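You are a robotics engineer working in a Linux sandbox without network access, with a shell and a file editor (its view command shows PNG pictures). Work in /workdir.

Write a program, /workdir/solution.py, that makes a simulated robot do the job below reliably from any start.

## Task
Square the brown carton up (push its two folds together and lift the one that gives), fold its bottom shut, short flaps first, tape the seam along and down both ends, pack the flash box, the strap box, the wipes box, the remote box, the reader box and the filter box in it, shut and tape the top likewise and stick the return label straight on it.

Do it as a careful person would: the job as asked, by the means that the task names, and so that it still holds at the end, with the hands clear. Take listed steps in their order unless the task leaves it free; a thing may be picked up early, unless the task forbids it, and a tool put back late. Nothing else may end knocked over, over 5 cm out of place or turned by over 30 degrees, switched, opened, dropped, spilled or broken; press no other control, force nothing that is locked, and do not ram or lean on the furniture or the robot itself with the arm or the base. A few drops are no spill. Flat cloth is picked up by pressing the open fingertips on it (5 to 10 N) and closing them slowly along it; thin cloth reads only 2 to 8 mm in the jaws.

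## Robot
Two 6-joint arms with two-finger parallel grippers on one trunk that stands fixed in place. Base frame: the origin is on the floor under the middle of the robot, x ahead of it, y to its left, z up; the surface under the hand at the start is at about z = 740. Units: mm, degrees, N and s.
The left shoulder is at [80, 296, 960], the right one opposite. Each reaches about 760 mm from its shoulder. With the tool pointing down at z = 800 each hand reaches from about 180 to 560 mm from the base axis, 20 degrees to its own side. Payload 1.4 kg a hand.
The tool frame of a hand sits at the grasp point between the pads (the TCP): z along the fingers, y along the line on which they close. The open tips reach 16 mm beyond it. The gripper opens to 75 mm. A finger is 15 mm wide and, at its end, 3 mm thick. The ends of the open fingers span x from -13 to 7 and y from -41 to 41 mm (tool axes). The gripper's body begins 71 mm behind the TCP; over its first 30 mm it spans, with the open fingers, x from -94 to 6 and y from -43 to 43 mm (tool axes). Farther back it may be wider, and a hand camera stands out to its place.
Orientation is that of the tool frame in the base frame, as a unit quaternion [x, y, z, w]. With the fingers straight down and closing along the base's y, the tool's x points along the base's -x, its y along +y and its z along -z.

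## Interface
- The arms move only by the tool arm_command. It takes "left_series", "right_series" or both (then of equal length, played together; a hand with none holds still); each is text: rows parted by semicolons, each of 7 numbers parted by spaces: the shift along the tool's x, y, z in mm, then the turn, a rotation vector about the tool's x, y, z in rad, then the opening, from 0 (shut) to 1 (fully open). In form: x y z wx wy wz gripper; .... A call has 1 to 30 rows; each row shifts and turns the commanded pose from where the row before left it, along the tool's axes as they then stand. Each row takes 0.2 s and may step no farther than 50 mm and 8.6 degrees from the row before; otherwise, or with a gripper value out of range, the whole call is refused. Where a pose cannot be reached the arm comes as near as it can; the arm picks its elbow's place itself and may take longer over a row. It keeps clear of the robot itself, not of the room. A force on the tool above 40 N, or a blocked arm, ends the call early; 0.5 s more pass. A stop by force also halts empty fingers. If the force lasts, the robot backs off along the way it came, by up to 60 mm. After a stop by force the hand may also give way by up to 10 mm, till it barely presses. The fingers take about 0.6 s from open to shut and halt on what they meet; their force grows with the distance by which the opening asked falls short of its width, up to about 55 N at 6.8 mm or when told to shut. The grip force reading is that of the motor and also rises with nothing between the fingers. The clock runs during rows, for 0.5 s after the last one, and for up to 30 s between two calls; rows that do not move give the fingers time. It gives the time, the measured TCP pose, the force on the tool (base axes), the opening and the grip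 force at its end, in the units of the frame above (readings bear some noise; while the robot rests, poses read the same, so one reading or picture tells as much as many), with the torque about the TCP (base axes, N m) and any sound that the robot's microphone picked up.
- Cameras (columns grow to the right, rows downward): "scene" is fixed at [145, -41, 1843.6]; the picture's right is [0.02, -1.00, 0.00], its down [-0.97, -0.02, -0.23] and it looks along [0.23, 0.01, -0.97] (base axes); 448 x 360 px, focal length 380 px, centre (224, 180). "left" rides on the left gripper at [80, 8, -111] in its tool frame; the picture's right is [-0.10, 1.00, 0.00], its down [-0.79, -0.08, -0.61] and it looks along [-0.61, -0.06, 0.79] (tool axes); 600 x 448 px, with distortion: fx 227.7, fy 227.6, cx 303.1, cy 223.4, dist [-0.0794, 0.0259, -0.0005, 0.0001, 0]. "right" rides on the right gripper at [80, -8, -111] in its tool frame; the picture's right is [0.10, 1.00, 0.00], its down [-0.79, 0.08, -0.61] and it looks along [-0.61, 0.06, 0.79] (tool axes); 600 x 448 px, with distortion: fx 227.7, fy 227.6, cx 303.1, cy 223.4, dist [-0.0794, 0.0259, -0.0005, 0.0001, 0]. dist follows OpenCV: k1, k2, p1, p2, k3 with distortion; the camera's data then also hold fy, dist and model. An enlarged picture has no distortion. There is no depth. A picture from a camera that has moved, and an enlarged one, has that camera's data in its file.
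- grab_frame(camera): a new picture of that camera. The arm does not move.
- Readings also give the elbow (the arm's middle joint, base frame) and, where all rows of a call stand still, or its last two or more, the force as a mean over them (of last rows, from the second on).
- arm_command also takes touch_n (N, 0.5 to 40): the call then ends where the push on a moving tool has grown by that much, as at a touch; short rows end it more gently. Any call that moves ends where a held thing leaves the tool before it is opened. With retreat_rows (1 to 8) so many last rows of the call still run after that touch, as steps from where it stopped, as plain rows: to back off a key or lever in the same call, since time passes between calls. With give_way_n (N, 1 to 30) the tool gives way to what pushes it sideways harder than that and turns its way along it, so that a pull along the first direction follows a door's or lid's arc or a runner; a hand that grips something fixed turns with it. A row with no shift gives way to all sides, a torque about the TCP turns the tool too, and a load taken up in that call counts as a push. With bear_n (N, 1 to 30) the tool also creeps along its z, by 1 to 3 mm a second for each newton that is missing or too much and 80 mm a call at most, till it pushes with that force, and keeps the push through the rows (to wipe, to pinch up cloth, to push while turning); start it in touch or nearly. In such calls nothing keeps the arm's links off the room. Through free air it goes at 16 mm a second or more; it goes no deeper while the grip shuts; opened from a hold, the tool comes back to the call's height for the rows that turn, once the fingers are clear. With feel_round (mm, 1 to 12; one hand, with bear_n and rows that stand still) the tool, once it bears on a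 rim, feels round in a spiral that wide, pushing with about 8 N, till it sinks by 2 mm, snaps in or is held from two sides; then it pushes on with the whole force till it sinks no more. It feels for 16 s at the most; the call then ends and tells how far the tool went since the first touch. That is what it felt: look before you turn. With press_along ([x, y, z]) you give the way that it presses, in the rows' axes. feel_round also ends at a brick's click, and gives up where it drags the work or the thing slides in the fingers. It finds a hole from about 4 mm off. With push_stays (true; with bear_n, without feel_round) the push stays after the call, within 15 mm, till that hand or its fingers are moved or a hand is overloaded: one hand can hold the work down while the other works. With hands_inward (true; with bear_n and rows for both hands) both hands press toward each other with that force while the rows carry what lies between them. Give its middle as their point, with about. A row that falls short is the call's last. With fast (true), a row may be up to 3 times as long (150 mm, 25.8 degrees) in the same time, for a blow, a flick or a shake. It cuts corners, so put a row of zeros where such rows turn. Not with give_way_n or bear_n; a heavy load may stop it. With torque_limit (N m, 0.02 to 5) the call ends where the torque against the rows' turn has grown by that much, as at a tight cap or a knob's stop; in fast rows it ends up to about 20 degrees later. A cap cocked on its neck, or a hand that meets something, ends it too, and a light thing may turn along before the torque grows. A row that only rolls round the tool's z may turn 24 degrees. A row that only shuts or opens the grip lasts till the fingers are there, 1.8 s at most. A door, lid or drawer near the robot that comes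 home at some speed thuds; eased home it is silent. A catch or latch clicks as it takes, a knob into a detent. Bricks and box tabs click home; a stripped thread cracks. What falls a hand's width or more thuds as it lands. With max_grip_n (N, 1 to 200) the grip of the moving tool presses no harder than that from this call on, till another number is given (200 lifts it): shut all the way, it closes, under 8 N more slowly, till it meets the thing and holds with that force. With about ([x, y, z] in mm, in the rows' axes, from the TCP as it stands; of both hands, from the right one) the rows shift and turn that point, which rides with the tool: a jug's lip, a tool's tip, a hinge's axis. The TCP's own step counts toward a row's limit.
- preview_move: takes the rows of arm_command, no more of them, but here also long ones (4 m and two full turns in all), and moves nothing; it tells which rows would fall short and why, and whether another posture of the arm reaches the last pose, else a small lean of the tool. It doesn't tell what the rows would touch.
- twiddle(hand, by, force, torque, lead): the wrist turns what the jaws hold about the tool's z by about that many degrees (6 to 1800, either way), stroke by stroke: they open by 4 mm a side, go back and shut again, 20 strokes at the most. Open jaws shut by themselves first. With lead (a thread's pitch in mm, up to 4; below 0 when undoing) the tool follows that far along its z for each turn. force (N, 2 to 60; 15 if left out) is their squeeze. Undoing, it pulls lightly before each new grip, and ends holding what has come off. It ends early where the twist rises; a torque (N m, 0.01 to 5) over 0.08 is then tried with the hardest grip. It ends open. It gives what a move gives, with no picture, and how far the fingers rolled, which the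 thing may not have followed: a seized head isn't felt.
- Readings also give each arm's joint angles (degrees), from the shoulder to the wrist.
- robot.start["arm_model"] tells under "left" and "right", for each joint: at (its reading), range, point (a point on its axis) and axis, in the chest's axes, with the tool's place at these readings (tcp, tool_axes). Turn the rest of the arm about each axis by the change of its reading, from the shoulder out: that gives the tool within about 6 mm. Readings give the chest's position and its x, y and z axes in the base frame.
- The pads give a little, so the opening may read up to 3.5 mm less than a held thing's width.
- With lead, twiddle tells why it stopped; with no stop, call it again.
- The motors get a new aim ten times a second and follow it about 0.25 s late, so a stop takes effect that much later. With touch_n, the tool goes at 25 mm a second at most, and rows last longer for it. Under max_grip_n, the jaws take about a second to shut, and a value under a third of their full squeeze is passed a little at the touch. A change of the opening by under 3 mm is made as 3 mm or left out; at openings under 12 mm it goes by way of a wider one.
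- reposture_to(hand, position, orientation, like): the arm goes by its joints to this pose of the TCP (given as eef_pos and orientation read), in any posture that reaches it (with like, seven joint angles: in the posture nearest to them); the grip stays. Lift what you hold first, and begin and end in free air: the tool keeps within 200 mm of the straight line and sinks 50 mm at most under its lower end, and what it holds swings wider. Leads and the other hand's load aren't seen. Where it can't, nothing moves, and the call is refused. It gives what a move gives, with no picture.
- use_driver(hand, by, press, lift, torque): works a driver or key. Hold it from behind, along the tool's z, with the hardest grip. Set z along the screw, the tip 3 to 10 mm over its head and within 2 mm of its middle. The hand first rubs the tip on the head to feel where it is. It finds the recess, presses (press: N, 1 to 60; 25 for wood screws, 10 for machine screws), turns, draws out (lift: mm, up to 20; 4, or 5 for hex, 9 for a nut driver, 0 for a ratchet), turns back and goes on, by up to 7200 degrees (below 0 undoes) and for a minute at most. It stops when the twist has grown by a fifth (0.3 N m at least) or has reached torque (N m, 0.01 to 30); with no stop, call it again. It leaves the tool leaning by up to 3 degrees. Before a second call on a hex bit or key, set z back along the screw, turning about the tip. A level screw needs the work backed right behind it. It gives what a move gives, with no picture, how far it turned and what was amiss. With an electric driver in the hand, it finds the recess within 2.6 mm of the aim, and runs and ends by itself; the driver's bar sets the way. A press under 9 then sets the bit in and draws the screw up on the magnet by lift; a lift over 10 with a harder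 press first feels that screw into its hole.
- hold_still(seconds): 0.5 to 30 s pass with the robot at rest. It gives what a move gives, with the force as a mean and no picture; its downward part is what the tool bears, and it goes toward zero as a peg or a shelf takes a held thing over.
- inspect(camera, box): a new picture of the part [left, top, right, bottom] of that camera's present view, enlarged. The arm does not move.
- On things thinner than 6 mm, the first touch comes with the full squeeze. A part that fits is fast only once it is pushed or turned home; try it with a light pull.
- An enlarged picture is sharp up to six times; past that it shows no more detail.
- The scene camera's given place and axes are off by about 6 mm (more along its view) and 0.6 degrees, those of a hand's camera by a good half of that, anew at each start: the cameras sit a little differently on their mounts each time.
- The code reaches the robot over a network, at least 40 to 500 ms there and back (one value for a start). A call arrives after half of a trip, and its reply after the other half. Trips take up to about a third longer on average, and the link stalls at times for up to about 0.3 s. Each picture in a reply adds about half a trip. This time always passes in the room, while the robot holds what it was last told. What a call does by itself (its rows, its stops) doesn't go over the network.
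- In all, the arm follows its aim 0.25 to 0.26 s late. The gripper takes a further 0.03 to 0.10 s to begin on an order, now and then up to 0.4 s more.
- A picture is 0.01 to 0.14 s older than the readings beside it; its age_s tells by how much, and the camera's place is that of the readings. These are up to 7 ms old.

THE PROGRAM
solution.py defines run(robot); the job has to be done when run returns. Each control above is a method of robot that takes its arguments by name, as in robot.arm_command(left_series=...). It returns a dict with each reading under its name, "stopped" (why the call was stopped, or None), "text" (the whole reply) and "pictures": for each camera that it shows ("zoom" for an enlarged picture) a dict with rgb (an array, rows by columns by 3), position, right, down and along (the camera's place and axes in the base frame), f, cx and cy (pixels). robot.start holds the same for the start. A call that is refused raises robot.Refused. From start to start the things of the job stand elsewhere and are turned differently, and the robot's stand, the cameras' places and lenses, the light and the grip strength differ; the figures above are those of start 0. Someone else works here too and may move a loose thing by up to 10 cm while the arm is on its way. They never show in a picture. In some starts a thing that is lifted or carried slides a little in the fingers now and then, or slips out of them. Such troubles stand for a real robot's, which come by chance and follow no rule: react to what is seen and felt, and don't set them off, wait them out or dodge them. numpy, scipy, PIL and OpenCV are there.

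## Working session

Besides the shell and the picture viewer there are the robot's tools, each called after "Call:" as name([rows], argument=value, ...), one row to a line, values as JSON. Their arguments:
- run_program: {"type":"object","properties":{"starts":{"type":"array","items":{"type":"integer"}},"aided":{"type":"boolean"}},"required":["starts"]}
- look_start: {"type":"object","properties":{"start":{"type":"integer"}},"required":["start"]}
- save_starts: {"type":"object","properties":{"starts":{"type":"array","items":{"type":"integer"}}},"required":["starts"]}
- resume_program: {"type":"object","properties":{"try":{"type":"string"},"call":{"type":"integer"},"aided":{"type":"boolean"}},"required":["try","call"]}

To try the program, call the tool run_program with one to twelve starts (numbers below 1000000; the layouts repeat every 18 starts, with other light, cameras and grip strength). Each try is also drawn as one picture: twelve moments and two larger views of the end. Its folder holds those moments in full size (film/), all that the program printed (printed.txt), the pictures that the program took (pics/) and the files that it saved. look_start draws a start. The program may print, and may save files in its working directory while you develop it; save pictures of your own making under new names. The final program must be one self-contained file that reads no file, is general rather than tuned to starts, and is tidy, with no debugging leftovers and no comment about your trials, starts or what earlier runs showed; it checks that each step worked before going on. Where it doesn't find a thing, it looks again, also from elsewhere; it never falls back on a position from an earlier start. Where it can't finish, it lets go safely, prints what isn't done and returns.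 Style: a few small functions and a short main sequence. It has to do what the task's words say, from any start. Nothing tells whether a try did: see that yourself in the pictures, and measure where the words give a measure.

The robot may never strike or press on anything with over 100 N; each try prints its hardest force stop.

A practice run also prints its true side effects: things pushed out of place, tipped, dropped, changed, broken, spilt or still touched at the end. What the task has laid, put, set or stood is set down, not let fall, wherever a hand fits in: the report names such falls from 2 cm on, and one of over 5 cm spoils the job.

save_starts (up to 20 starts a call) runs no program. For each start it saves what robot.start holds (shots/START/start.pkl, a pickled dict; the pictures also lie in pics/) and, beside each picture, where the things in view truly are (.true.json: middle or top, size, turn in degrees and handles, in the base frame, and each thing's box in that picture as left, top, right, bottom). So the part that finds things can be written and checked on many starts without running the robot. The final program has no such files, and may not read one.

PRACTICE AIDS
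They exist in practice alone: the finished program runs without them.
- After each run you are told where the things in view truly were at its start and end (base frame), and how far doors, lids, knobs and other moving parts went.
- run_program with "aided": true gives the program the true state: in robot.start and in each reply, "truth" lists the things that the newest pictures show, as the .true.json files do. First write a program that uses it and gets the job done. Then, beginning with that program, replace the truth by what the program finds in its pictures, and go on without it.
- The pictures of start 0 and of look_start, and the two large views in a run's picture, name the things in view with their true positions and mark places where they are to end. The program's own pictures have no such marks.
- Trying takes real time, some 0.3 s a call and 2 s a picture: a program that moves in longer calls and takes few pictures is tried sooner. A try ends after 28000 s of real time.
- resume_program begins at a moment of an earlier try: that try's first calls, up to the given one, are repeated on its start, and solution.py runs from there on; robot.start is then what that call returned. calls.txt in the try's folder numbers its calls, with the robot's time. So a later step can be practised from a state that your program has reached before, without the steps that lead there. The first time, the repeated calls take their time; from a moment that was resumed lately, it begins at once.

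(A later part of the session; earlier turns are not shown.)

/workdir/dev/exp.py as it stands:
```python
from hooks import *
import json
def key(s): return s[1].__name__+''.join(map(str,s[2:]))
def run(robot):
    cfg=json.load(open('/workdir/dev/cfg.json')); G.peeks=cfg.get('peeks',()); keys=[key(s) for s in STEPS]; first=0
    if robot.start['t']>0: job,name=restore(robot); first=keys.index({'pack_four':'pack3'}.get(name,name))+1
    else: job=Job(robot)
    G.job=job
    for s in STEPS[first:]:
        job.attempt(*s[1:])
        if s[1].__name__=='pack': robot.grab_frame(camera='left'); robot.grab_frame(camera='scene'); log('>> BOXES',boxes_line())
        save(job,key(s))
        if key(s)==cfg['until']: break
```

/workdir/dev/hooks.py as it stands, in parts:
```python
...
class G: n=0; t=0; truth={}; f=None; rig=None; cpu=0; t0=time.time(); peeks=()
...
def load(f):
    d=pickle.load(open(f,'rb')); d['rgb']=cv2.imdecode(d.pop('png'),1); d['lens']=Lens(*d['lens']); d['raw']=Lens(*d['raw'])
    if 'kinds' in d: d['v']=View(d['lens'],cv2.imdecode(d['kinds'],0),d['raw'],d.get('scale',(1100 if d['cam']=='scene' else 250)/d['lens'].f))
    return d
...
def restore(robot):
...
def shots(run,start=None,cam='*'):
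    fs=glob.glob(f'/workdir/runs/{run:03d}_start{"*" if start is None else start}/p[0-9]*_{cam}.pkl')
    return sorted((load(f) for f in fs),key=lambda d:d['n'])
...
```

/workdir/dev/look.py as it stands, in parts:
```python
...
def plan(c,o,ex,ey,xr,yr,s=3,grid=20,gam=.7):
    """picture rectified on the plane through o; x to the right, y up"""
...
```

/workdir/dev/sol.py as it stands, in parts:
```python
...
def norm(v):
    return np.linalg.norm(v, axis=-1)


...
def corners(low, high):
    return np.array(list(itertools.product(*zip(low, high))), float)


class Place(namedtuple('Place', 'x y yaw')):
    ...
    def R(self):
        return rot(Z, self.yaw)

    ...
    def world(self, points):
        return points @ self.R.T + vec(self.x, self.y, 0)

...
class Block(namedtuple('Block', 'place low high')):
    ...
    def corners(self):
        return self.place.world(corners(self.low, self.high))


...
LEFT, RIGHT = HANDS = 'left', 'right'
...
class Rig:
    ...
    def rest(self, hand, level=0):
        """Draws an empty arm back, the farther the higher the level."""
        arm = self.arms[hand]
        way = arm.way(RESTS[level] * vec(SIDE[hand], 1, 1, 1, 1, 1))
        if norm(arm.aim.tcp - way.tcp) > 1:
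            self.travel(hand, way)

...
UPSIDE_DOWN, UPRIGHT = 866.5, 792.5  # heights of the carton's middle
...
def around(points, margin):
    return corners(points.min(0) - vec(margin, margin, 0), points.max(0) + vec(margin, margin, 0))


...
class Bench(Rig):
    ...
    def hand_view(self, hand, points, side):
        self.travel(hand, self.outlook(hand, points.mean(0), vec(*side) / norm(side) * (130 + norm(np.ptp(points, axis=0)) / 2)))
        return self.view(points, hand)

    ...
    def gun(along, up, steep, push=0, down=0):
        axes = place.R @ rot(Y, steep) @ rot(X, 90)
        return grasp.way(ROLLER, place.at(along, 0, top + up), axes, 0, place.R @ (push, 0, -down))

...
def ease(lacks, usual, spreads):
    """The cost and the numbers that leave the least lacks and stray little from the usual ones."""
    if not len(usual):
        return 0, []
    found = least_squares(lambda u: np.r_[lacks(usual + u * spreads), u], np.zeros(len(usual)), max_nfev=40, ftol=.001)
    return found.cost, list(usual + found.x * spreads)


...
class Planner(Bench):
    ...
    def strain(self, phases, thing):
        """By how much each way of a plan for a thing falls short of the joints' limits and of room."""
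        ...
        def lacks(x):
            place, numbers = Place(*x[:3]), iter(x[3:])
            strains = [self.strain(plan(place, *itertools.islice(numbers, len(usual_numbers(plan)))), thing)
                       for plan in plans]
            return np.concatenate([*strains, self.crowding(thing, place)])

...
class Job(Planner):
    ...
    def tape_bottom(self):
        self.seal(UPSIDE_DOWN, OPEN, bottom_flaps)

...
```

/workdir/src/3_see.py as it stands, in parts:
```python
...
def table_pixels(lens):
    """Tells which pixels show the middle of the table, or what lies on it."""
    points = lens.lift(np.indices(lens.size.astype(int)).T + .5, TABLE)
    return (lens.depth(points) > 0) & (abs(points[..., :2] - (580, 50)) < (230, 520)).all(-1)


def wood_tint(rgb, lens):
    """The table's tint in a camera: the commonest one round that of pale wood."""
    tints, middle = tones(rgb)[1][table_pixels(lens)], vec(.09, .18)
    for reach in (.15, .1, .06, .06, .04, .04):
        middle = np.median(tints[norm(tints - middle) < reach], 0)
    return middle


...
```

```bash
cd /workdir; tools/ed <<'E'
sub(('''def ease(lacks, usual, spreads):''','''def ease(lacks, usual, spreads, start=0):'''),
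('''    found = least_squares(lambda u: np.r_[lacks(usual + u * spreads), u], np.zeros(len(usual)), max_nfev=40, ftol=.001)
''','''    found = least_squares(lambda u: np.r_[lacks(usual + u * spreads), u], np.full(len(usual), start), max_nfev=40,
                          ftol=.001)
'''),
('''        cost, numbers = ease(lambda x: self.strain(plan(place, *x), thing), usual, np.full(len(usual), 10))
        return cost, numbers
''','''        return min(ease(lambda x: self.strain(plan(place, *x), thing), usual, 10, start) for start in (0, -1.5, 1.5))
'''))
E
cd dev; UNTIL=pack3 python3 feas.py 15 | cut -c1-250; cd ..; cat dev/cfg.json; head -3 dev/exp.py
```

```text
15 t494 cpu17 turn_gun 504,-322,-80; square 413,40,1; shut_bottom 284,91,-86 !x:7,links; tape_bottom 450,23,-22
{"until":"stick_label","peeks":[]}
from hooks import *
import json
def key(s): return s[1].__name__+''.join(map(str,s[2:]))
```

Call:
run_program(starts=[21,28], aided=true)

```text
start 21: the program ran to its end; ended at 511 s after 323 calls; force stops 0; side effects: none; picture: runs/125_start21/film.png
truly, at the start (base frame, mm): flash box middle [448.0, 382.0, 764.0], turned 95.0 degrees; brown carton inside top [455.0, 205.0, 818.0], turned -90.0 degrees; strap box middle [439.0, 472.0, 760.0], turned 95.0 degrees; wipes box middle [652.0, 401.0, 758.0], turned 95.0 degrees; remote box middle [651.0, 492.0, 757.0], turned 95.0 degrees; reader box middle [549.0, 482.0, 755.0], turned 95.0 degrees; filter box middle [552.0, 392.0, 754.0], turned 95.0 degrees; return label middle [574.0, -310.0, 815.0], turned -90.0 degrees; brown carton back bottom flap middle [411.0, 55.0, 751.0], turned to 0.0 degrees (shut 90.0, open 0.0); brown carton right bottom flap middle [415.0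, 20.0, 744.0], turned to -0.0 degrees (shut 90.0, open 0.0); brown carton front bottom flap middle [411.0, 205.0, 742.0], turned to 0.0 degrees (shut 90.0, open 0.0); brown carton back wall middle [500.0, 55.0, 751.0], turned to 178.0 degrees (shut 90.0, open 0.0); brown carton left bottom flap middle [415.0, 240.0, 748.0], turned to 0.0 degrees (shut 90.0, open 0.0); brown carton left wall middle [500.0, 240.0, 748.0], turned to 2.0 degrees (shut 90.0, open 0.0); brown carton back top flap middle [589.0, 55.0, 751.0], turned to 0.0 degrees (shut 90.0, open 0.0); red tape gun middle [525.0, -155.0, 769.0], turned 10.0 degrees
truly, at the end (base frame, mm): flash box middle [448.0, 382.0, 764.0], turned 95.0 degrees; brown carton inside top [455.0, 205.0, 818.0], turned -90.0 degrees; strap box middle [439.0, 472.0, 760.0], turned 95.0 degrees; wipes box middle [652.0, 401.0, 758.0], turned 95.0 degrees; remote box middle [651.0, 492.0, 757.0], turned 95.0 degrees; reader box middle [549.0, 482.0, 755.0], turned 95.0 degrees; filter box middle [552.0, 392.0, 754.0], turned 95.0 degrees; return label middle [574.0, -310.0, 815.0], turned -90.0 degrees
truly, parts that move: brown carton back bottom flap turns from 90 (shut) to 0 (open) degrees: 0 at the start, 0 to 0 on the way, 0 at the end; brown carton right bottom flap turns from 90 (shut) to 0 (open) degrees: -0 at the start, -0 to -0 on the way, -0 at the end; brown carton front bottom flap turns from 90 (shut) to 0 (open) degrees: 0 at the start, 0 to 0 on the way, 0 at the end; brown carton back wall turns from 90 (shut) to 0 (open) degrees: 178 at the start, 178 to 178 on the way, 178 at the end; brown carton left bottom flap turns from 90 (shut) to 0 (open) degrees: 0 at the start, 0 to 0 on the way, 0 at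 the end; brown carton left wall turns from 90 (shut) to 0 (open) degrees: 2 at the start, 2 to 2 on the way, 2 at the end; brown carton back top flap turns from 90 (shut) to 0 (open) degrees: 0 at the start, 0 to 0 on the way, 0 at the end; brown carton left top flap turns from 90 (shut) to 0 (open) degrees: 0 at the start, 0 to 0 on the way, 0 at the end
  return _methods._mean(a, axis=axis, dtype=dtype,
  ret = um.true_divide(

start 28: the program ran to its end; ended at 1884 s after 929 calls; force stops 0; side effects: rt carton front top is still touched; rt gun is still touched; picture: runs/125_start28/film.png
truly, at the start (base frame, mm): brown carton middle [409.0, 175.0, 742.0], turned -71.0 degrees; flash box middle [580.0, 514.0, 764.0], turned -90.0 degrees; brown carton inside top [367.0, 160.0, 818.0], turned -71.0 degrees; strap box middle [580.0, 424.0, 760.0], turned -90.0 degrees; wipes box middle [375.0, 514.0, 758.0], turned -90.0 degrees; remote box middle [367.0, 424.0, 757.0], turned -90.0 degrees; reader box middle [470.0, 424.0, 755.0], turned -90.0 degrees; filter box middle [475.0, 514.0, 754.0], turned -90.0 degrees; return label middle [575.0, -346.0, 815.0], turned -118.0 degrees; brown carton back bottom flap middle [375.0, 4.0, 751.0], turned to 0.0 degrees (shut 90.0, open 0.0); brown carton front bottom flap middle [325.0, 146.0, 742.0], turned to 0.0 degrees (shut 90.0, open 0.0); brown carton left bottom flap middle [317.0, 180.0, 748.0], turned to 0.0 degrees (shut 90.0, open 0.0); brown carton back wall middle [459.0, 34.0, 751.0], turned to 178.0 degrees (shut 90.0, open 0.0); brown carton left wall middle [397.0, 208.0, 748.0], turned to 2.0 degrees (shut 90.0, open 0.0); brown carton back top flap middle [542.0, 63.0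, 751.0], turned to 0.0 degrees (shut 90.0, open 0.0); red tape gun middle [501.0, -142.0, 769.0], turned 24.0 degrees
truly, at the end (base frame, mm): brown carton middle [494.0, 137.0, 792.0], turned -24.0 degrees; return label middle [575.0, -346.0, 815.0], turned -118.0 degrees; brown carton front top flap middle [478.0, 102.0, 843.0], turned to 90.2 degrees (shut 90.0, open 0.0); red tape gun middle [312.0, 108.0, 966.0], turned -29.0 degrees; brown carton left top flap middle [396.0, 96.0, 839.0], turned to 89.9 degrees (shut 90.0, open 0.0); brown carton back top flap middle [449.0, 31.0, 843.0], turned to 90.2 degrees (shut 90.0, open 0.0); brown carton left wall middle [361.0, 111.0, 792.0], turned to 89.2 degrees (shut 90.0, open 0.0); loan tray middle [475.0, 470.0, 746.0], turned -90.0 degrees; carton leaflet middle [835.0, 124.0, 873.0], turned -101.0 degrees
truly, parts that move: brown carton back bottom flap turns from 90 (shut) to 0 (open) degrees: 0 at the start, 0 to 90.4 on the way, 90 at the end; brown carton front bottom flap turns from 90 (shut) to 0 (open) degrees: 0 at the start, 0 to 90.4 on the way, 90 at the end; brown carton left bottom flap turns from 90 (shut) to 0 (open) degrees: 0 at the start, 0 to 142.7 on the way, 89.7 at the end; brown carton back wall turns from 90 (shut) to 0 (open) degrees: 178 at the start, 45 to 178 on the way, 90.8 at the end; brown carton left wall turns from 90 (shut) to 0 (open) degrees: 2 at the start, 2 to 111.4 on the way, 89.2 at the end; brown carton back top flap turns from 90 (shut) to 0 (open) degrees: 0 at the start, -2 to 90.5 on the way, 90.2 at the end; brown carton left top flap turns from 90 (shut) to 0 (open) degrees: 0 at the start, -1.5 to 109.1 on the way, 89.9 at the end; brown carton front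 top flap turns from 90 (shut) to 0 (open) degrees: 0 at the start, -1.2 to 90.4 on the way, 90.2 at the end
```

```bash
cd /workdir; W=250 tools/sm 125; grep -v "^#" runs/125_start21/log.txt | head -40 | cut -c1-200
```

```text
== 125_start21 last: prepare call 123 t=190.0 cpu 24 wall 150 | 0.91 rej 44
 after prepare: FAIL approach:1531 < take:1536 < take_gun_from_front:1634 < turn_gun:1639 < attempt:1875 the tape gun cannot be reached
 after prepare: FAIL approach:1531 < take:1536 < take_gun_from_front:1634 < turn_gun:1639 < attempt:1875 the tape gun cannot be reached
 after prepare: FAIL approach:1531 < take:1536 < take_gun_from_front:1634 < turn_gun:1639 < attempt:1875 the tape gun cannot be reached
 after prepare: FAIL approach:1531 < take:1536 < take_gun_from_front:1634 < turn_gun:1639 < attempt:1875 the tape gun cannot be reached
 after prepare: EXC approach:1531 < take:1536 < take_gun_from_front:1634 < turn_gun:1639 < attempt:1875 sol.Failed: the tape gun cannot be reached
== 125_start28 last: shut_top call 661 t=1293.8 cpu 86 wall 1301 | 0.95 rej 5
 after shut_bottom: FAIL seal:1760 < tape_bottom:1845 < attempt:1875 the tape has not gone on in one strip
 after shut_top: FAIL do:1491 < seal:1756 < tape_top:1866 < attempt:1875 a hand was stopped
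 after shut_top: FAIL do:1491 < seal:1756 < tape_top:1866 < attempt:1875 a hand was stopped
 after shut_top: FAIL do:1491 < seal:1756 < tape_top:1866 < attempt:1875 a hand was stopped
 after shut_top: FAIL do:1491 < seal:1756 < tape_top:1866 < attempt:1875 a hand was stopped
 after shut_top: EXC do:1491 < do:129 < seal:1756 < tape_top:1866 < attempt:1875 sol.Failed: a hand was stopped
@6 prepare/calibrate/survey table [316.5 138. 0.2] 
@6 prepare/calibrate/survey leaflet [748. 136.5 0.8] 
@6 prepare/calibrate/survey tray [554.6 444.6 5.5] 
@6 prepare/calibrate/survey carton [510.8 138. 0.5] 
@6 prepare/calibrate/survey tape gun [446.1 -181.1 10. ] off[10.1 6.9 0. ]
@6 prepare/calibrate/survey label feeder [586.4 -303. -0.2] off[12.4 7. -0.2]
CAL 0.91 101 3176 [4.7 0.1 7.6 -0.2 0.9 -0.1] [-0.1 0.2 -0.2 -1.3 -2.1 -3.3] [7.7 -1. -5.4] [-9.4 0.4 5.4] [0.5 -0.5 0.2 -1.8 0.4 -1.7] [-1.5 -0.1 2.4] [-7.4 -0.3 8.1] cpu 8
@106 prepare/survey table [303.5 132.5 0.2] 
@106 prepare/survey leaflet [733.5 132.5 0.2] 
@106 prepare/survey tray [541.7 439.8 5.8] off[-6.3 3.8 0.8]
@106 prepare/survey carton [497.9 133.6 0. ] off[-2.1 3.6 0. ]
@106 prepare/survey tape gun [433.4 -188.2 11. ] off[-2.6 -0.2 1. ]
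@106 prepare/survey label feeder [574. -309.2 1. ] off[-0. 0.8 1. ]
@107 prepare/find tray [542.7 440.8 5.5] off[-5.3 4.8 0.5]
@108 prepare/find tape gun [434.4 -188.2 10.8] off[-1.6 -0.2 0.8]
@109 prepare/find label feeder [574.5 -309.7 0.5] off[0.5 0.3 0.5]
@110 prepare/find carton [496.4 132.1 0.5] off[-3.6 2.1 0.5]
?111 prepare/find flash box rejected [553.7 488.8 21.5] ['0.97/-0.13']
@112 prepare/find flash box [442.7 387. 5.5] off[-5.3 5. 0.5]
?113 prepare/find strap box rejected [554.7 488.3 11.5] ['0.97/-0.08']
@114 prepare/find strap box [434.2 476.8 6.5] off[-4.8 4.8 1.5]
?115 prepare/find wipes box rejected [540.7 485.8 13. ] ['0.96/0.03']
@116 prepare/find wipes box [647.2 406.4 5.5] off[-4.8 5.4 0.5]
?117 prepare/find remote box rejected [545.7 486.8 5.5] ['0.96/0.22']
@118 prepare/find remote box [646.5 497.7 5.8] off[-4.5 5.7 0.8]
@120 prepare/find reader box [543.3 487.4 5.2] off[-5.7 5.4 0.2]
@122 prepare/find filter box [547. 397.1 6.5] off[-5. 5.1 1.5]
=== prepare call 123 t=190.0 cpu 24 wall 150
@124 take/approach/find tape gun [434.4 -188.2 10.8] off[-1.6 -0.2 0.8]
?128 take/approach/find tape gun rejected [433.9 -188.2 11. ] ['0.73/0.92', '0.81/-0.93']
?130 approach/find/seek tape gun rejected [625.4 -252.4 108.5] ['0.61/0.70', '0.68/-0.87']
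@134 take/approach/find tape gun [434.9 -188.2 10.8] off[-1.1 -0.2 0.8]
?138 take/approach/find tape gun rejected [433.9 -188.2 11. ] ['0.74/0.92', '0.81/-0.93']
?140 approach/find/seek tape gun rejected [434.4 -188.2 11. ] ['0.71/0.90', '0.79/-0.92']
@143 take/approach/find tape gun [434.9 -188.2 10.8] off[-1.1 -0.2 0.8]
?147 take/approach/find tape gun rejected [434.4 -188.2 11.2] ['0.75/0.91', '0.81/-0.92']
?149 approach/find/seek tape gun rejected [434.9 -188.2 11. ] ['0.72/0.89', '0.79/-0.92']
@152 take/approach/find tape gun [434.9 -188.2 10.8] off[-1.1 -0.2 0.8]
?156 take/approach/find tape gun rejected [433.9 -188.2 11. ] ['0.74/0.92', '0.82/-0.93']
?158 approach/find/seek tape gun rejected [625.9 -252.1 108.5] ['0.63/0.69', '0.69/-0.87']
```

View /workdir/runs/125_start21/film.png

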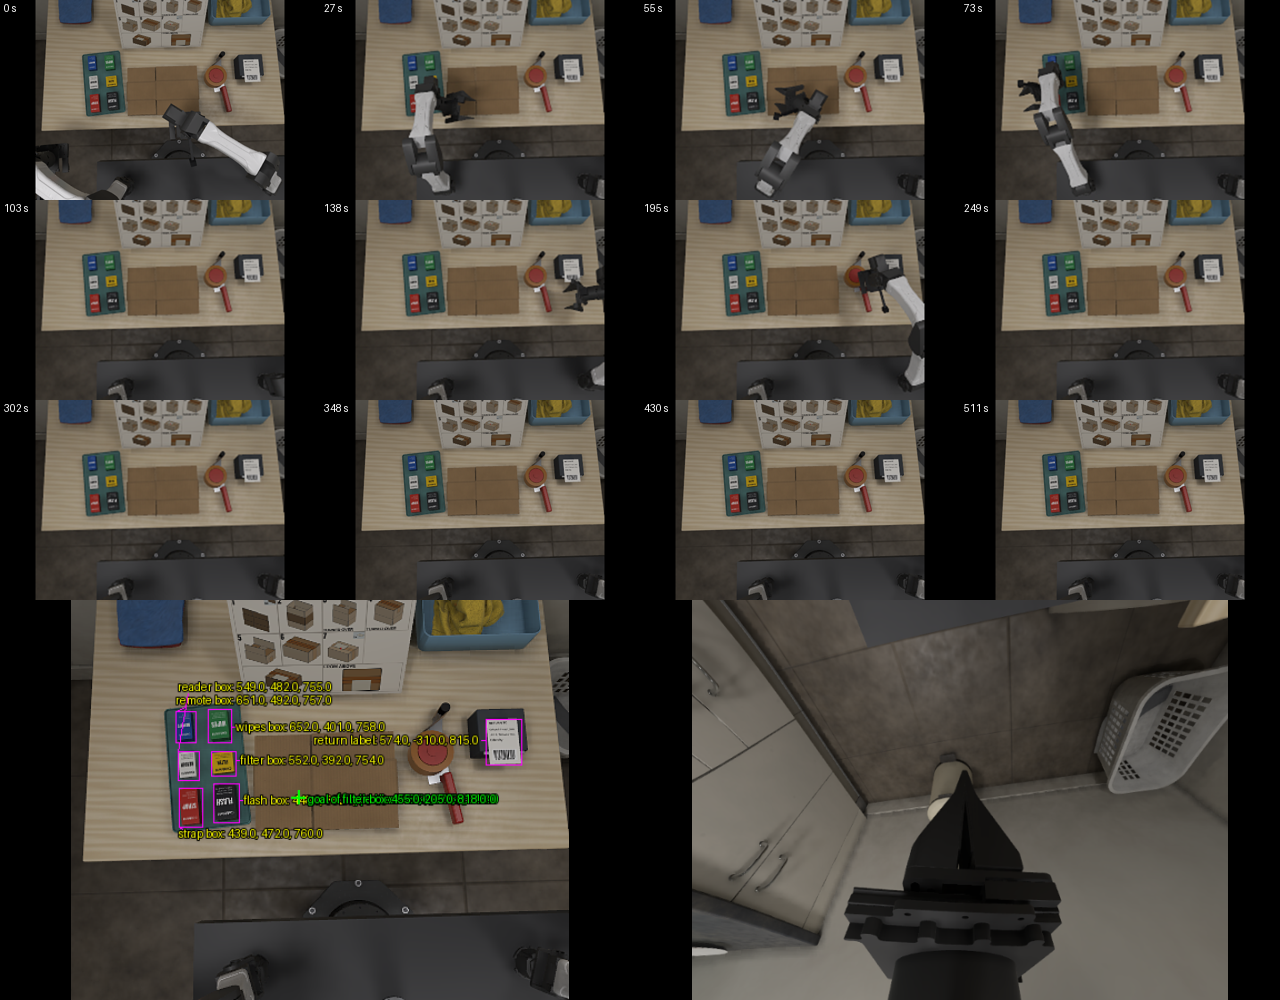

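```bash
cd /workdir/dev; sed -n 40,62p ../src/3_see.py; cat > /tmp/c.py <<'E'
from hooks import *
j=pickle.load(open('/workdir/runs/125_start21/s_prepare.pk','rb'))['job']; print(j.wood)
for d in shots(125,21,'right')[:11]: print(d['n'],wood_tint(d['rgb'],d['lens'])*100,table_pixels(d['lens']).sum())
E
PYTHONPATH=.:$PYTHONPATH python3 /tmp/c.py 2>&1 | grep -v "Warn\|return\|ret ="; cd ..; grep -n "seal\|FAIL\|recover\|>>" runs/125_start28/log.txt | grep -v "@\|approach" | awk '/take r/{c++} c==2||c==6' | cut -c1-260 | head -75
```

```text
    return (norm(eye + along[..., None] * (rays / far)[..., None, :] - middles) < radii).any(-1)



UNSEEN, WOOD, CARD, TAPE, TEAL, RED, GREEN, BLUE, YELLOW, GREY, DARK, WHITE, PALE = KINDS = range(13)
TINTS = [(WOOD, 0, 0), (CARD, .12, .15), (TAPE, .28, .42), (TAPE, .36, .8), (TEAL, -.4, -.14), (PALE, -.24, -.12),
         (RED, .42, -.12), (RED, .8, -.05), (GREEN, -.6, .2), (GREEN, -.3, .05), (BLUE, -.6, -.65), (BLUE, -.28, -.4),
         (YELLOW, .1, 1.1), (YELLOW, .03, .6), (GREY, -.08, -.16)]  # log red/green, log green/blue, against the table's
SHADES = {WOOD: 0, CARD: -.45, TEAL: -.8}  # log brightness against the table's


def tones(rgb):
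    """Log brightness and tint of each pixel."""
    logs = np.log(cv2.GaussianBlur(rgb.astype(np.float32), (0, 0), .8) + 3)
    return logs.mean(-1), -np.diff(logs, axis=-1)


def table_pixels(lens):
    """Tells which pixels show the middle of the table, or what lies on it."""
    points = lens.lift(np.indices(lens.size.astype(int)).T + .5, TABLE)
    return (lens.depth(points) > 0) & (abs(points[..., :2] - (580, 50)) < (230, 520)).all(-1)


{'scene': array([0.1, 0.2], dtype=float32), 'left': array([0.1, 0.2], dtype=float32), 'right': array([nan, nan], dtype=float32)}
61 [ 8.  17.4] 33740
65 [nan nan] 0
69 [ 7.5 16.5] 67034
73 [ 7.9 16.5] 102828
77 [ 7.8 16.6] 144215
81 [ 8.  17.1] 65187
86 [ 7.4 16. ] 45192
90 [ 7.8 16.1] 64725
94 [ 7.9 17.3] 38465
98 [ 7.7 17. ] 69049
102 [ 7.8 17. ] 99385
211:#297 t=561.5 tape_bottom/seal/take r p[353.7 -400.7 837.5] e[0.7 -0.4 -2.5] F[-0.1 -0.9 -4.9] w21.8 q[-35 17 120 44 -14 84] 
213:#301 t=571.0 tape_bottom/seal/travel r p[652.9 -202.3 1105.8] e[0.8 -1.7 7.9] F[1. -0.2 -3.9] w21.8 q[-3 34 58 18 -42 2] 
214:#302 t=574.2 tape_bottom/seal/travel r p[582.9 37.1 935.8] e[-1.7 0. 4.8] F[1.2 -0.7 -3.5] w21.8 q[23 44 39 27 -48 -32] 
216:#306 t=577.9 tape_bottom/seal l p[401.9 71.4 920.3] e[13.4 3.8 1.3] F[1.1 0.7 11.7] w0.0 q[-11 18 118 8 52 -41] 
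217:#306 t=577.9 tape_bottom/seal r p[584.4 35.5 935.5] e[-0.2 -1.6 4.5] F[1.9 1.6 -3.3] w21.8 q[23 44 39 27 -48 -31] 
218:#307 t=579.4 tape_bottom/seal r p[565.1 40.5 875.3] e[-1.9 -0.7 -2.7] F[2.8 1.2 -3.4] w21.8 q[23 41 57 14 -49 -28] 
219:#308 t=581.8 tape_bottom/seal l p[402.5 70.8 920.5] e[14. 3.2 1.5] F[-2.6 3.1 13.6] w0.0 q[-11 18 119 7 52 -42] 
220:#308 t=581.8 tape_bottom/seal r p[547.8 42.1 877.1] e[-1.2 -3.1 -0.9] F[6.3 -3.2 -4. ] w22.1 q[23 37 65 9 -49 -27] 
221:#309 t=588.7 tape_bottom/seal l p[399.4 70.5 920.5] e[10.9 2.9 1.5] F[1.7 1.3 12.6] w0.0 q[-11 18 119 8 52 -41] {'heard': 'rip'} 
222:#309 t=588.7 tape_bottom/seal r p[520.8 49.2 925.5] e[-5. -1.3 -5. ] F[1.8 -0.2 3.1] w21.8 q[28 26 70 12 -43 -30] 
223:#310 t=595.6 tape_bottom/seal l p[399.4 70.5 920.5] e[10.9 2.9 1.5] F[0.7 1.3 12.7] w0.0 q[-11 18 119 8 52 -41] {'heard': 'rip, rip, rip'} 
224:#310 t=595.6 tape_bottom/seal r p[463.7 58.1 925.7] e[0.2 -6.8 -4.8] F[1.5 1.2 1.8] w21.8 q[42 4 104 -6 -25 -40] 
225:#311 t=596.8 tape_bottom/seal l p[399.4 70.5 920.5] e[10.9 2.9 1.5] F[0.5 2.4 12.6] w0.0 q[-11 18 119 8 52 -41] 
226:#311 t=596.8 tape_bottom/seal r p[459.7 58.6 925. ] e[-0.1 -7.1 -5.5] F[1.9 0.2 3. ] w21.8 q[43 3 106 -7 -24 -40] 
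227:#312 t=601.0 tape_bottom/seal l p[423.1 127.2 920.3] e[0.8 1.7 1.3] F[-0.6 1.1 12.6] w0.0 q[-2 24 107 28 56 -26] 
228:#313 t=607.9 tape_bottom/seal l p[422.7 126.9 920.4] e[0.5 1.4 1.4] F[0. -0.1 13.3] w0.0 q[-2 24 107 28 56 -26] {'heard': 'rip, rip, rip, rip, rip'} 
229:#313 t=607.9 tape_bottom/seal r p[373.2 78.2 924.8] e[-1.7 -6.8 -5.7] F[0.8 0.9 4. ] w21.8 q[65 -7 122 -15 -1 -45] 
230:#314 t=614.8 tape_bottom/seal l p[422.8 126.7 920.1] e[0.6 1.2 1.1] F[-0.9 0.5 14.1] w0.0 q[-2 24 107 28 56 -26] {'heard': 'rip, rip'} 
231:#314 t=614.8 tape_bottom/seal r p[304.3 103. 921.9] e[-3.5 2.6 4.5] F[0.7 -0.4 -3.1] w21.8 q[84 -6 131 -28 19 -50] 
232:#315 t=619.0 tape_bottom/seal l p[419.7 126.4 916.3] e[-2.5 0.8 -2.7] F[3.6 -1. 20.8] w0.0 q[-2 25 107 29 56 -26] {'heard': 'rip, rip'} 
233:#315 t=619.0 tape_bottom/seal r p[321.5 93.1 887.7] e[9.4 -6.3 18.7] F[-7.7 3.6 -2.3] w21.8 q[84 -1 138 -43 22 -53] 
234:#316 t=621.8 tape_bottom/seal r p[322.6 97.7 883. ] e[10.5 -1.7 14. ] F[-8.6 2.5 -6.1] w22.1 q[74 -6 133 -29 9 -41] {'heard': 'snap'} 
235:#317 t=623.4 tape_bottom/seal l p[422.5 124.8 920.8] e[0.3 -0.7 1.8] F[-1.2 1. 14. ] w0.0 q[-2 25 106 28 57 -26] 
236:#317 t=623.4 tape_bottom/seal r p[291.3 106.2 874. ] e[-2.8 2.6 0. ] F[0.8 -1.8 -3.9] w21.8 q[78 -6 132 -27 10 -39] 
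237:#318 t=626.4 tape_bottom/seal l p[435.2 183. 988.9] e[-0.4 -1. -0.1] F[-0.3 0.2 -1. ] w0.0 q[ 6 26 87 59 59 -10] 
238:#318 t=626.4 tape_bottom/seal r p[280.5 108.5 968.7] e[-3.8 2.8 -0.3] F[0.7 0.6 -4.9] w21.8 q[81 -10 115 -6 14 -40] 
243:#325 t=643.9 seal/lay_gun/lay r p[356.4 -399.5 752.3] e[-1.1 -6.4 1.9] F[-1.5 0.2 -2.9] w21.8 q[-34 29 126 24 -13 85] 
244:#326 t=644.8 seal/lay_gun/lay r p[356.5 -400.1 750.9] e[-1. -7. 3.4] F[-2.1 0.2 4.4] w21.8 q[-34 30 126 24 -13 85] 
245:#327 t=646.9 seal/lay_gun/lay r p[356.2 -400.3 751.2] e[-1.3 -7.2 3.8] F[0.3 0.1 0.2] w59.8 q[-34 30 126 24 -13 85] 
246:#328 t=649.2 seal/lay_gun/lay r p[349.5 -404.3 825.3] e[-1.8 -1.2 -2.1] F[0.5 0.4 0.2] w59.8 q[-36 18 121 42 -14 83] 
249:FAIL seal:1760 < tape_bottom:1845 < attempt:1875 the tape has not gone on in one strip
250:>> fbf=90 lw=89 in[440. 55. 911.] -17.0
262:#349 t=687.1 tape_bottom/seal/shut_long_flaps l p[388.7 58.6 920.4] e[0.5 1. 1.4] F[-1.9 2.6 13.5] w0.0 q[-13 21 113 17 54 -36] 
535:#714 t=1396.5 tape_top/seal/take r p[349.1 -416. 838.5] e[-1.3 -1.8 -1.6] F[-0.1 1.1 -4.7] w21.8 q[-38 18 118 45 -14 81] 
537:#718 t=1406.0 tape_top/seal/travel r p[619.6 -21.8 1051.9] e[-1.7 -4.6 10.4] F[-2.7 -0.8 -4.8] w21.8 q[16 36 68 6 -40 -17] 
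538:#719 t=1407.2 tape_top/seal/travel r p[598.1 25.8 866.6] e[-1.4 0.3 9.6] F[-3. -1.2 -5.5] w21.8 q[22 38 65 4 -42 -28] 
540:#723 t=1410.5 tape_top/seal l p[424.7 85. 845.4] e[16. 4.9 0.4] F[1.4 1.3 13.7] w0.0 q[-8 37 107 14 57 -25] 
541:#723 t=1410.5 tape_top/seal r p[599.8 25.3 866.6] e[0.4 -0.2 9.6] F[-1.7 -1.1 -4.9] w21.8 q[22 39 61 10 -40 -29] 
542:#724 t=1412.3 tape_top/seal r p[583. 31.3 815. ] e[0.4 -0.4 11. ] F[-2.6 -0.7 -3.6] w21.8 q[23 40 70 2 -41 -27] 
543:#725 t=1414.7 tape_top/seal l p[425.9 85.2 846.5] e[17.3 5.2 1.5] F[-4. 2. 11.8] w0.0 q[-8 37 107 13 57 -26] {'heard': 'rip'} 
544:#725 t=1414.7 tape_top/seal r p[559.9 38. 807.1] e[-5.2 -0. 3.1] F[10.5 -3.1 -3.2] w22.1 q[24 38 76 -2 -41 -25] 
545:#726 t=1421.6 tape_top/seal l p[425.2 85. 845.9] e[16.5 4.9 0.9] F[2. 0.8 12.6] w0.0 q[-8 37 107 13 57 -25] {'heard': 'rip, rip'} 
546:#726 t=1421.6 tape_top/seal r p[534.7 40.8 851.7] e[-8.1 -5.4 -4.8] F[1.4 0.3 3.3] w21.8 q[29 27 83 1 -34 -29] 
547:#727 t=1428.5 tape_top/seal l p[425.2 85. 845.9] e[16.5 4.9 0.9] F[0. 2. 14.8] w0.0 q[-8 37 107 13 57 -25] {'heard': 'rip, rip, rip'} 
548:#727 t=1428.5 tape_top/seal r p[479.9 59.8 851. ] e[-2.8 -8.2 -5.5] F[1.5 0.9 1.7] w21.8 q[45 11 110 -16 -13 -38] 
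549:#728 t=1429.7 tape_top/seal l p[425.2 85. 845.9] e[16.5 4.9 0.9] F[0.9 1. 12.9] w0.0 q[-8 37 107 13 57 -25] 
550:#728 t=1429.7 tape_top/seal r p[477.4 61.1 851.4] e[-1.8 -8.2 -5.1] F[2.5 1.2 2.8] w21.8 q[47 10 112 -18 -11 -38] 
551:#729 t=1434.0 tape_top/seal l p[453.2 135.5 845.1] e[3.9 2.1 0.1] F[0. 1.7 12.8] w0.0 q[-1 45 91 36 58 -10] 
552:#730 t=1440.9 tape_top/seal l p[453.5 136. 845. ] e[4.2 2.7 0. ] F[-1.4 0.6 13.3] w0.0 q[-1 45 91 36 58 -10] {'heard': 'rip, rip, rip, rip, rip'} 
553:#730 t=1440.9 tape_top/seal r p[395.2 92.6 850.8] e[-2.9 -6.2 -5.7] F[0.8 0.7 2.4] w21.8 q[67 7 123 -27 10 -42] 
554:#731 t=1447.8 tape_top/seal l p[453.5 136. 845.1] e[4.2 2.6 0.1] F[-1.9 0.1 13.3] w0.0 q[-1 45 91 36 58 -10] {'heard': 'rip, rip'} 
555:#731 t=1447.8 tape_top/seal r p[330.2 127.3 853.4] e[-2.4 4.6 6.9] F[0.8 -0.4 -4.1] w21.8 q[84 12 125 -38 28 -47] 
556:#732 t=1452.2 tape_top/seal l p[451.9 136.6 841.7] e[2.6 3.2 -3.3] F[4. -1.1 20.6] w0.0 q[-1 46 90 37 58 -10] {'heard': 'snap'} 
557:#732 t=1452.2 tape_top/seal r p[397. 51.2 854.6] e[60.2 -69.9 59.6] F[0.2 -0.4 0.6] w21.8 q[81 21 130 -53 39 -61] 
558:FAIL do:1491 < seal:1756 < tape_top:1866 < attempt:1875 a hand was stopped
559:>> btf=90 fbf=90 ftf=90 lbf=90 ltf=90 lw=89 rtf=91 in[463. 67. 748.] -24.0
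560:#734 t=1454.8 recover l p[454.4 133.1 852.4] e[2.5 -4.3 13.7] F[0.8 0. 1. ] w9.9 q[-1 45 89 38 61 -11] 
561:#735 t=1457.3 recover l p[454.8 157.4 957. ] e[3.6 -1.1 -5.1] F[0.1 0.4 -0.6] w10.1 q[2 38 75 65 59 -5] 
562:#736 t=1459.1 recover r p[272.8 145.4 981. ] e[0.4 0.1 10.3] F[0. -0.8 -4.3] w21.8 q[81 20 130 -54 40 -60] 
563:#737 t=1461.7 recover r p[254.6 127.3 1091.7] e[0.5 -1.4 7.8] F[0.3 -0.7 -5.5] w21.8 q[83 2 121 -26 42 -59] 
564:#738 t=1468.9 recover/lay/travel r p[456.2 -383. 871.8] e[4.3 -4.9 4.3] F[0.9 -0.7 -3.5] w21.8 q[-20 17 110 28 -8 50] 
565:#739 t=1471.7 recover/lay/travel r p[346.7 -425.7 833.8] e[-0.1 -5.6 1.6] F[-0.1 -0.4 -3.8] w21.8 q[-40 19 118 44 -16 78] 
567:#743 t=1476.8 recover/lay r p[351.9 -411.7 752.1] e[-3.1 -4.9 0.5] F[1. -1.4 -4.5] w21.8 q[-38 32 124 25 -18 80] 
568:#744 t=1477.7 recover/lay r p[352.1 -411.4 751.3] e[-2.8 -4.6 2.7] F[-2. 0.3 5.4] w21.8 q[-38 32 124 25 -18 80] 
569:#745 t=1479.9 recover/lay r p[352.4 -410.9 751.8] e[-2.6 -4.1 3.2] F[0.8 0.1 0.2] w59.8 q[-38 32 124 25 -18 80] 
570:#746 t=1482.3 recover/lay r p[344. -418.6 825.7] e[-3.1 1.1 -2.8] F[0.5 -0.4 -1.1] w59.8 q[-41 21 119 43 -19 77] 
585:#767 t=1520.9 tape_top/seal/shut_long_flaps l p[415.3 80.9 845.4] e[4.7 3.7 0.4] F[-1.9 2.5 14.7] w0.0 q[-9 38 105 20 57 -23] 
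```

```bash
cd /workdir; grep -n "tape_top/seal r" runs/125_start28/log.txt | grep -B1 "snap" | cut -c1-200 | head; grep -n "tape_bottom/seal r" runs/125_start28/log.txt | tail -14 | cut -c1-200; grep "===" runs/125_start28/log.txt | awk '{printf "%s:%s ",$2,$4}'
```

```text
236:#317 t=623.4 tape_bottom/seal r p[291.3 106.2 874. ] e[-2.8 2.6 0. ] F[0.8 -1.8 -3.9] w21.8 q[78 -6 132 -27 10 -39] 
238:#318 t=626.4 tape_bottom/seal r p[280.5 108.5 968.7] e[-3.8 2.8 -0.3] F[0.7 0.6 -4.9] w21.8 q[81 -10 115 -6 14 -40] 
276:#371 t=721.0 tape_bottom/seal r p[577.8 11. 937.8] e[-3. -1.9 6.8] F[-0.4 -0.3 -4.2] w21.8 q[21 36 53 21 -46 -30] 
277:#372 t=722.6 tape_bottom/seal r p[559.9 15.8 875.6] e[-3.6 -2.4 -2.4] F[1.3 1.3 -4.5] w21.8 q[21 35 67 10 -47 -27] 
279:#373 t=725.0 tape_bottom/seal r p[536.2 21.6 879.6] e[-9.6 -1.9 1.6] F[6.8 -2.9 -3.2] w22.1 q[22 31 73 7 -47 -26] 
281:#374 t=731.9 tape_bottom/seal r p[517.6 28.4 928.9] e[-5.4 -2.1 -1.6] F[0.1 1.1 3.2] w21.8 q[27 21 77 10 -40 -29] 
283:#375 t=738.9 tape_bottom/seal r p[460.3 42.4 927.8] e[-1.5 -6.7 -2.7] F[1.3 0.2 2.6] w21.8 q[43 1 106 -5 -21 -39] 
285:#376 t=740.0 tape_bottom/seal r p[457.4 43.4 928. ] e[-0.8 -6.7 -2.5] F[2.5 0.3 2.1] w21.8 q[44 0 108 -6 -19 -39] 
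288:#378 t=751.4 tape_bottom/seal r p[373.8 69.3 927.6] e[-1.1 -6.1 -2.9] F[2.1 0.9 2.2] w21.8 q[66 -8 122 -14 5 -44] 
290:#379 t=758.3 tape_bottom/seal r p[304.9 99.8 922.8] e[-4.1 4.4 5.4] F[0.9 -0.5 -3.3] w21.8 q[86 -4 128 -26 25 -49] 
292:#380 t=762.8 tape_bottom/seal r p[318.8 89.6 882.7] e[5.4 -4.5 13.7] F[-7.2 2. -2.8] w21.8 q[86 1 136 -40 27 -52] 
293:#381 t=765.6 tape_bottom/seal r p[320.4 91.2 879. ] e[7.1 -2.9 10. ] F[-9.1 3.6 -5. ] w21.8 q[76 -5 132 -28 15 -40] {'heard': 'rip, snap'} 
295:#382 t=767.1 tape_bottom/seal r p[289.8 104.8 875.3] e[-5.8 5.3 1.3] F[-0.3 0.1 -4.8] w21.8 q[79 -5 131 -26 16 -37] 
297:#383 t=770.2 tape_bottom/seal r p[282.3 107.4 968.8] e[-3.8 5. -0.2] F[0.1 -1.3 -6.2] w21.8 q[82 -8 113 -5 19 -38] 
prepare:121 turn_gun:143 square:177 stand_up:223 shut_bottom:246 tape_bottom:397 flip_once:420 flip_again:443 pack0:472 pack1:501 pack2:530 pack3:559 turn_between:579 pack4:609 pack5:639 shut_top:661 
```

View /workdir/runs/125_start28/film.png

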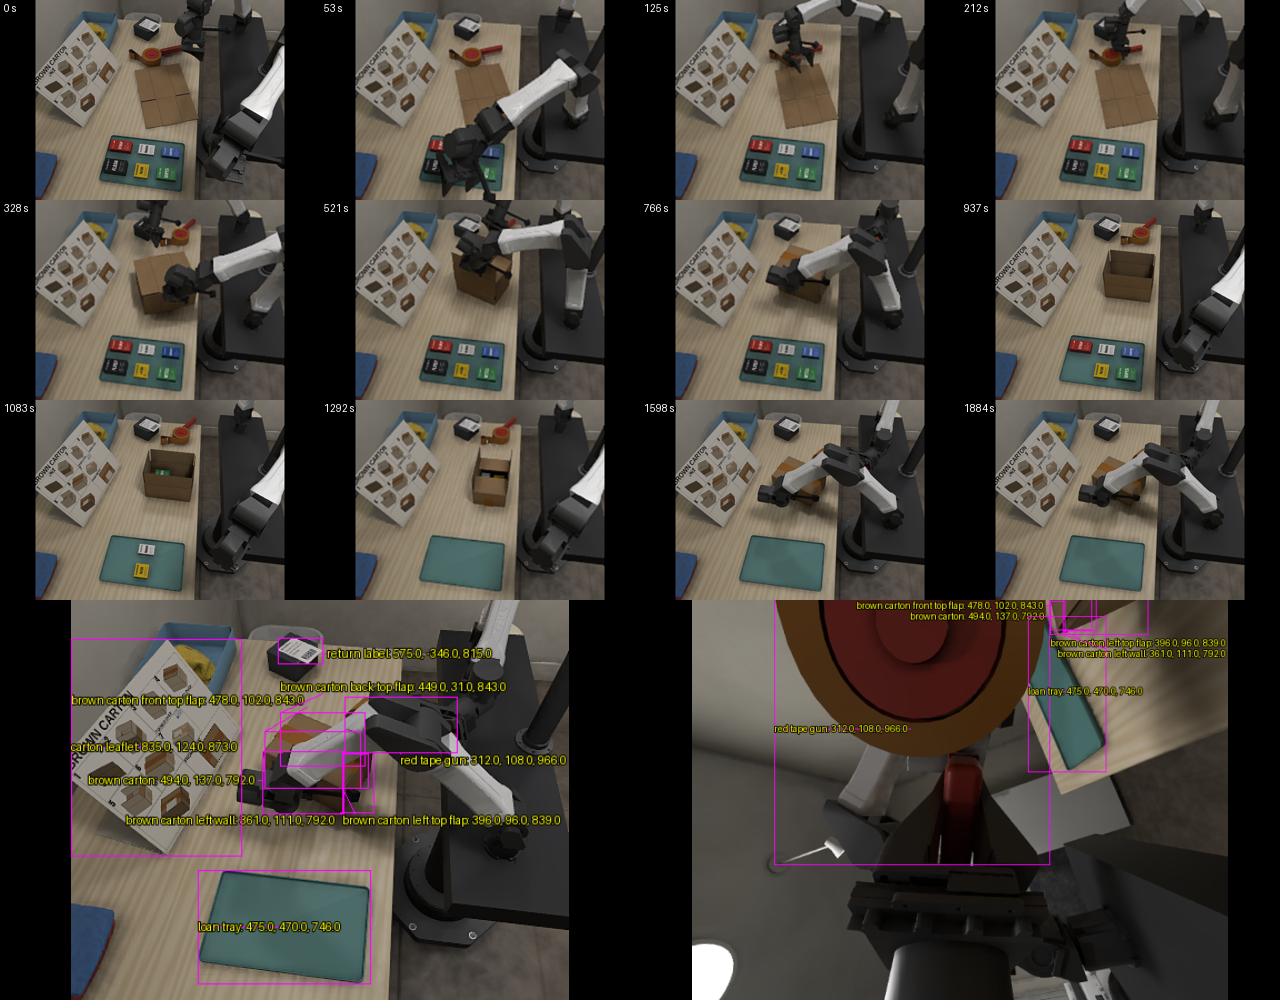

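```bash
cd /workdir; grep -n "tape_bottom/seal l" runs/125_start28/log.txt | tail -10 | grep -o "#[0-9]*\|{.*" | tr '\n' ' '; for r in 108_start0 110_start1 121_start9 122_start9 124_start9 106_start11; do echo; echo $r; grep "/seal [lr] " runs/$r/log.txt | grep -o "{'heard.*" | sed "s/{'heard': '//;s/'}//;s/rip/r/g;s/, //g" | tr '\n' ' '; done; tools/ed <<'E'
sub(("""    for reach in (.15, .1, .06, .06, .04, .04):
        middle = np.median(tints[norm(tints - middle) < reach], 0)
""","""    for reach in (.15, .1, .06, .06, .04, .04):
        middle = np.median([middle, *tints[norm(tints - middle) < reach][::20]], 0)
"""),
("gun(-126, -14, 38), gun(-121.5, -14, 38, 9), gun(-121.5, -50, 38, 9)]),\n            dict(turn=1.5, right=[gun(-121.5, -50, 52, 9)]),","gun(-126, -25, 38), gun(-121.5, -29, 38, 9), gun(-121.5, -56, 38, 9)]),\n            dict(turn=1.5, right=[gun(-121.5, -56, 52, 9)]),"),
("right=[gun(-140, -45, 52)]","right=[gun(-140, -48, 52)]"),
("default=0) < 15:","default=0) < 11:"))
E
cat >> dev/hooks.py <<'E'
def ends(job,top,tag=''):
    P=job.places['carton']
    for s in -1,1:
        pts=around(P.world(corners((s*110,-75,top-70),(s*110,75,top))),10)
        job.hand_view(RIGHT,pts,P.R@(s,-.2,.7)); cv2.imwrite(f'end{G.n:04d}{tag}_{s}.png',G.rgb[...,::-1])
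    job.rest(RIGHT,1)
E
cat > dev/exp.py <<'E'
from hooks import *
def run(robot):
    job,name=restore(robot); G.job=job; job.again=False
    job.tape_bottom()
    ends(job,UPSIDE_DOWN+52.5)
E
```

```text
#373 {'heard': 'rip'}  #374 {'heard': 'rip, rip'}  #375 {'heard': 'rip, rip, rip, rip'}  #376 #377 #378 {'heard': 'rip, rip, rip, rip, rip'}  #379 {'heard': 'rip, rip'}  #380 {'heard': 'rip, rip'}  #382 #383 
108_start0
rr  rrr  r  rrrrr  rr  rrr  snap  rrr  rrrr  r  rrrrr  rr  rr  snap  
110_start1
rrr  rrr  r  rrrrr  rr  rr  rsnap  rrr  rrr  r  rrrrr  rr  rr  rsnap  
121_start9
r  rr  rrrr  rrrrr  rr  rrr  snap  
122_start9
r  rrr  rrr  r  rrrrr  rr  rr  snap  r  rrr  rrr  r  rrrr  rrr  rr  snaprsnap  r  rrr  rrr  rrrrr  rrr  rr  snaprsnap  r  rrr  rrr  r  rrrr  rrr  rr  snaprsnap  
124_start9
r  rr  rrr  rrrrr  rr  rrr  snap  
106_start11
rrr  rrr  r  rrrrr  rr  rr  snap  
```

Call:
resume_program(try="125_start28", call=246, aided=true)

```text
start 28: the program ran to its end; ended at 681 s after 92 calls; force stops 0; side effects: none; picture: runs/126_start28/film.png
truly, at the start (base frame, mm): brown carton middle [409.0, 175.0, 742.0], turned -71.0 degrees; flash box middle [580.0, 514.0, 764.0], turned -90.0 degrees; brown carton inside top [367.0, 160.0, 818.0], turned -71.0 degrees; strap box middle [580.0, 424.0, 760.0], turned -90.0 degrees; wipes box middle [375.0, 514.0, 758.0], turned -90.0 degrees; remote box middle [367.0, 424.0, 757.0], turned -90.0 degrees; reader box middle [470.0, 424.0, 755.0], turned -90.0 degrees; filter box middle [475.0, 514.0, 754.0], turned -90.0 degrees; return label middle [575.0, -346.0, 815.0], turned -118.0 degrees; brown carton back bottom flap middle [375.0, 4.0, 751.0], turned to 0.0 degrees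 (shut 90.0, open 0.0); brown carton front bottom flap middle [325.0, 146.0, 742.0], turned to 0.0 degrees (shut 90.0, open 0.0); brown carton left bottom flap middle [317.0, 180.0, 748.0], turned to 0.0 degrees (shut 90.0, open 0.0); brown carton back wall middle [459.0, 34.0, 751.0], turned to 178.0 degrees (shut 90.0, open 0.0); brown carton left wall middle [397.0, 208.0, 748.0], turned to 2.0 degrees (shut 90.0, open 0.0); brown carton back top flap middle [542.0, 63.0, 751.0], turned to 0.0 degrees (shut 90.0, open 0.0); red tape gun middle [501.0, -142.0, 769.0], turned 24.0 degrees
truly, at the end (base frame, mm): brown carton middle [416.0, -20.0, 866.0], turned -18.0 degrees; flash box middle [580.0, 514.0, 764.0], turned -90.0 degrees; brown carton inside top [440.0, 53.0, 911.0], turned -18.0 degrees; strap box middle [580.0, 424.0, 760.0], turned -90.0 degrees; wipes box middle [375.0, 514.0, 758.0], turned -90.0 degrees; remote box middle [367.0, 424.0, 757.0], turned -90.0 degrees; reader box middle [470.0, 424.0, 755.0], turned -90.0 degrees; filter box middle [475.0, 514.0, 754.0], turned -90.0 degrees; return label middle [575.0, -346.0, 815.0], turned -118.0 degrees; red tape gun middle [374.0, -355.0, 769.0], turned 58.0 degrees; loan tray middle [475.0, 470.0, 746.0], turned -90.0 degrees; brown carton left wall middle [336.0, 88.0, 866.0], turned to 88.8 degrees (shut 90.0, open 0.0)
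truly, parts that move: brown carton back bottom flap turns from 90 (shut) to 0 (open) degrees: 0 at the start, 0 to 90.4 on the way, 90.3 at the end; brown carton front bottom flap turns from 90 (shut) to 0 (open) degrees: 0 at the start, 0 to 90.4 on the way, 90.2 at the end; brown carton left bottom flap turns from 90 (shut) to 0 (open) degrees: 0 at the start, 0 to 142.7 on the way, 90.1 at the end; brown carton back wall turns from 90 (shut) to 0 (open) degrees: 178 at the start, 45 to 178 on the way, 91.2 at the end; brown carton left wall turns from 90 (shut) to 0 (open) degrees: 2 at the start, 2 to 135 on the way, 88.8 at the end; brown carton back top flap turns from 90 (shut) to 0 (open) degrees: 0 at the start, -0.5 to 2.1 on the way, -0.5 at the end; brown carton left top flap turns from 90 (shut) to 0 (open) degrees: 0 at the start, 0 to 0 on the way, -0 at the end; brown carton front top flap turns from 90 (shut) to 0 (open) degrees: 0 at the start, -1 to 1.8 on the way, 1.8 at the end
```

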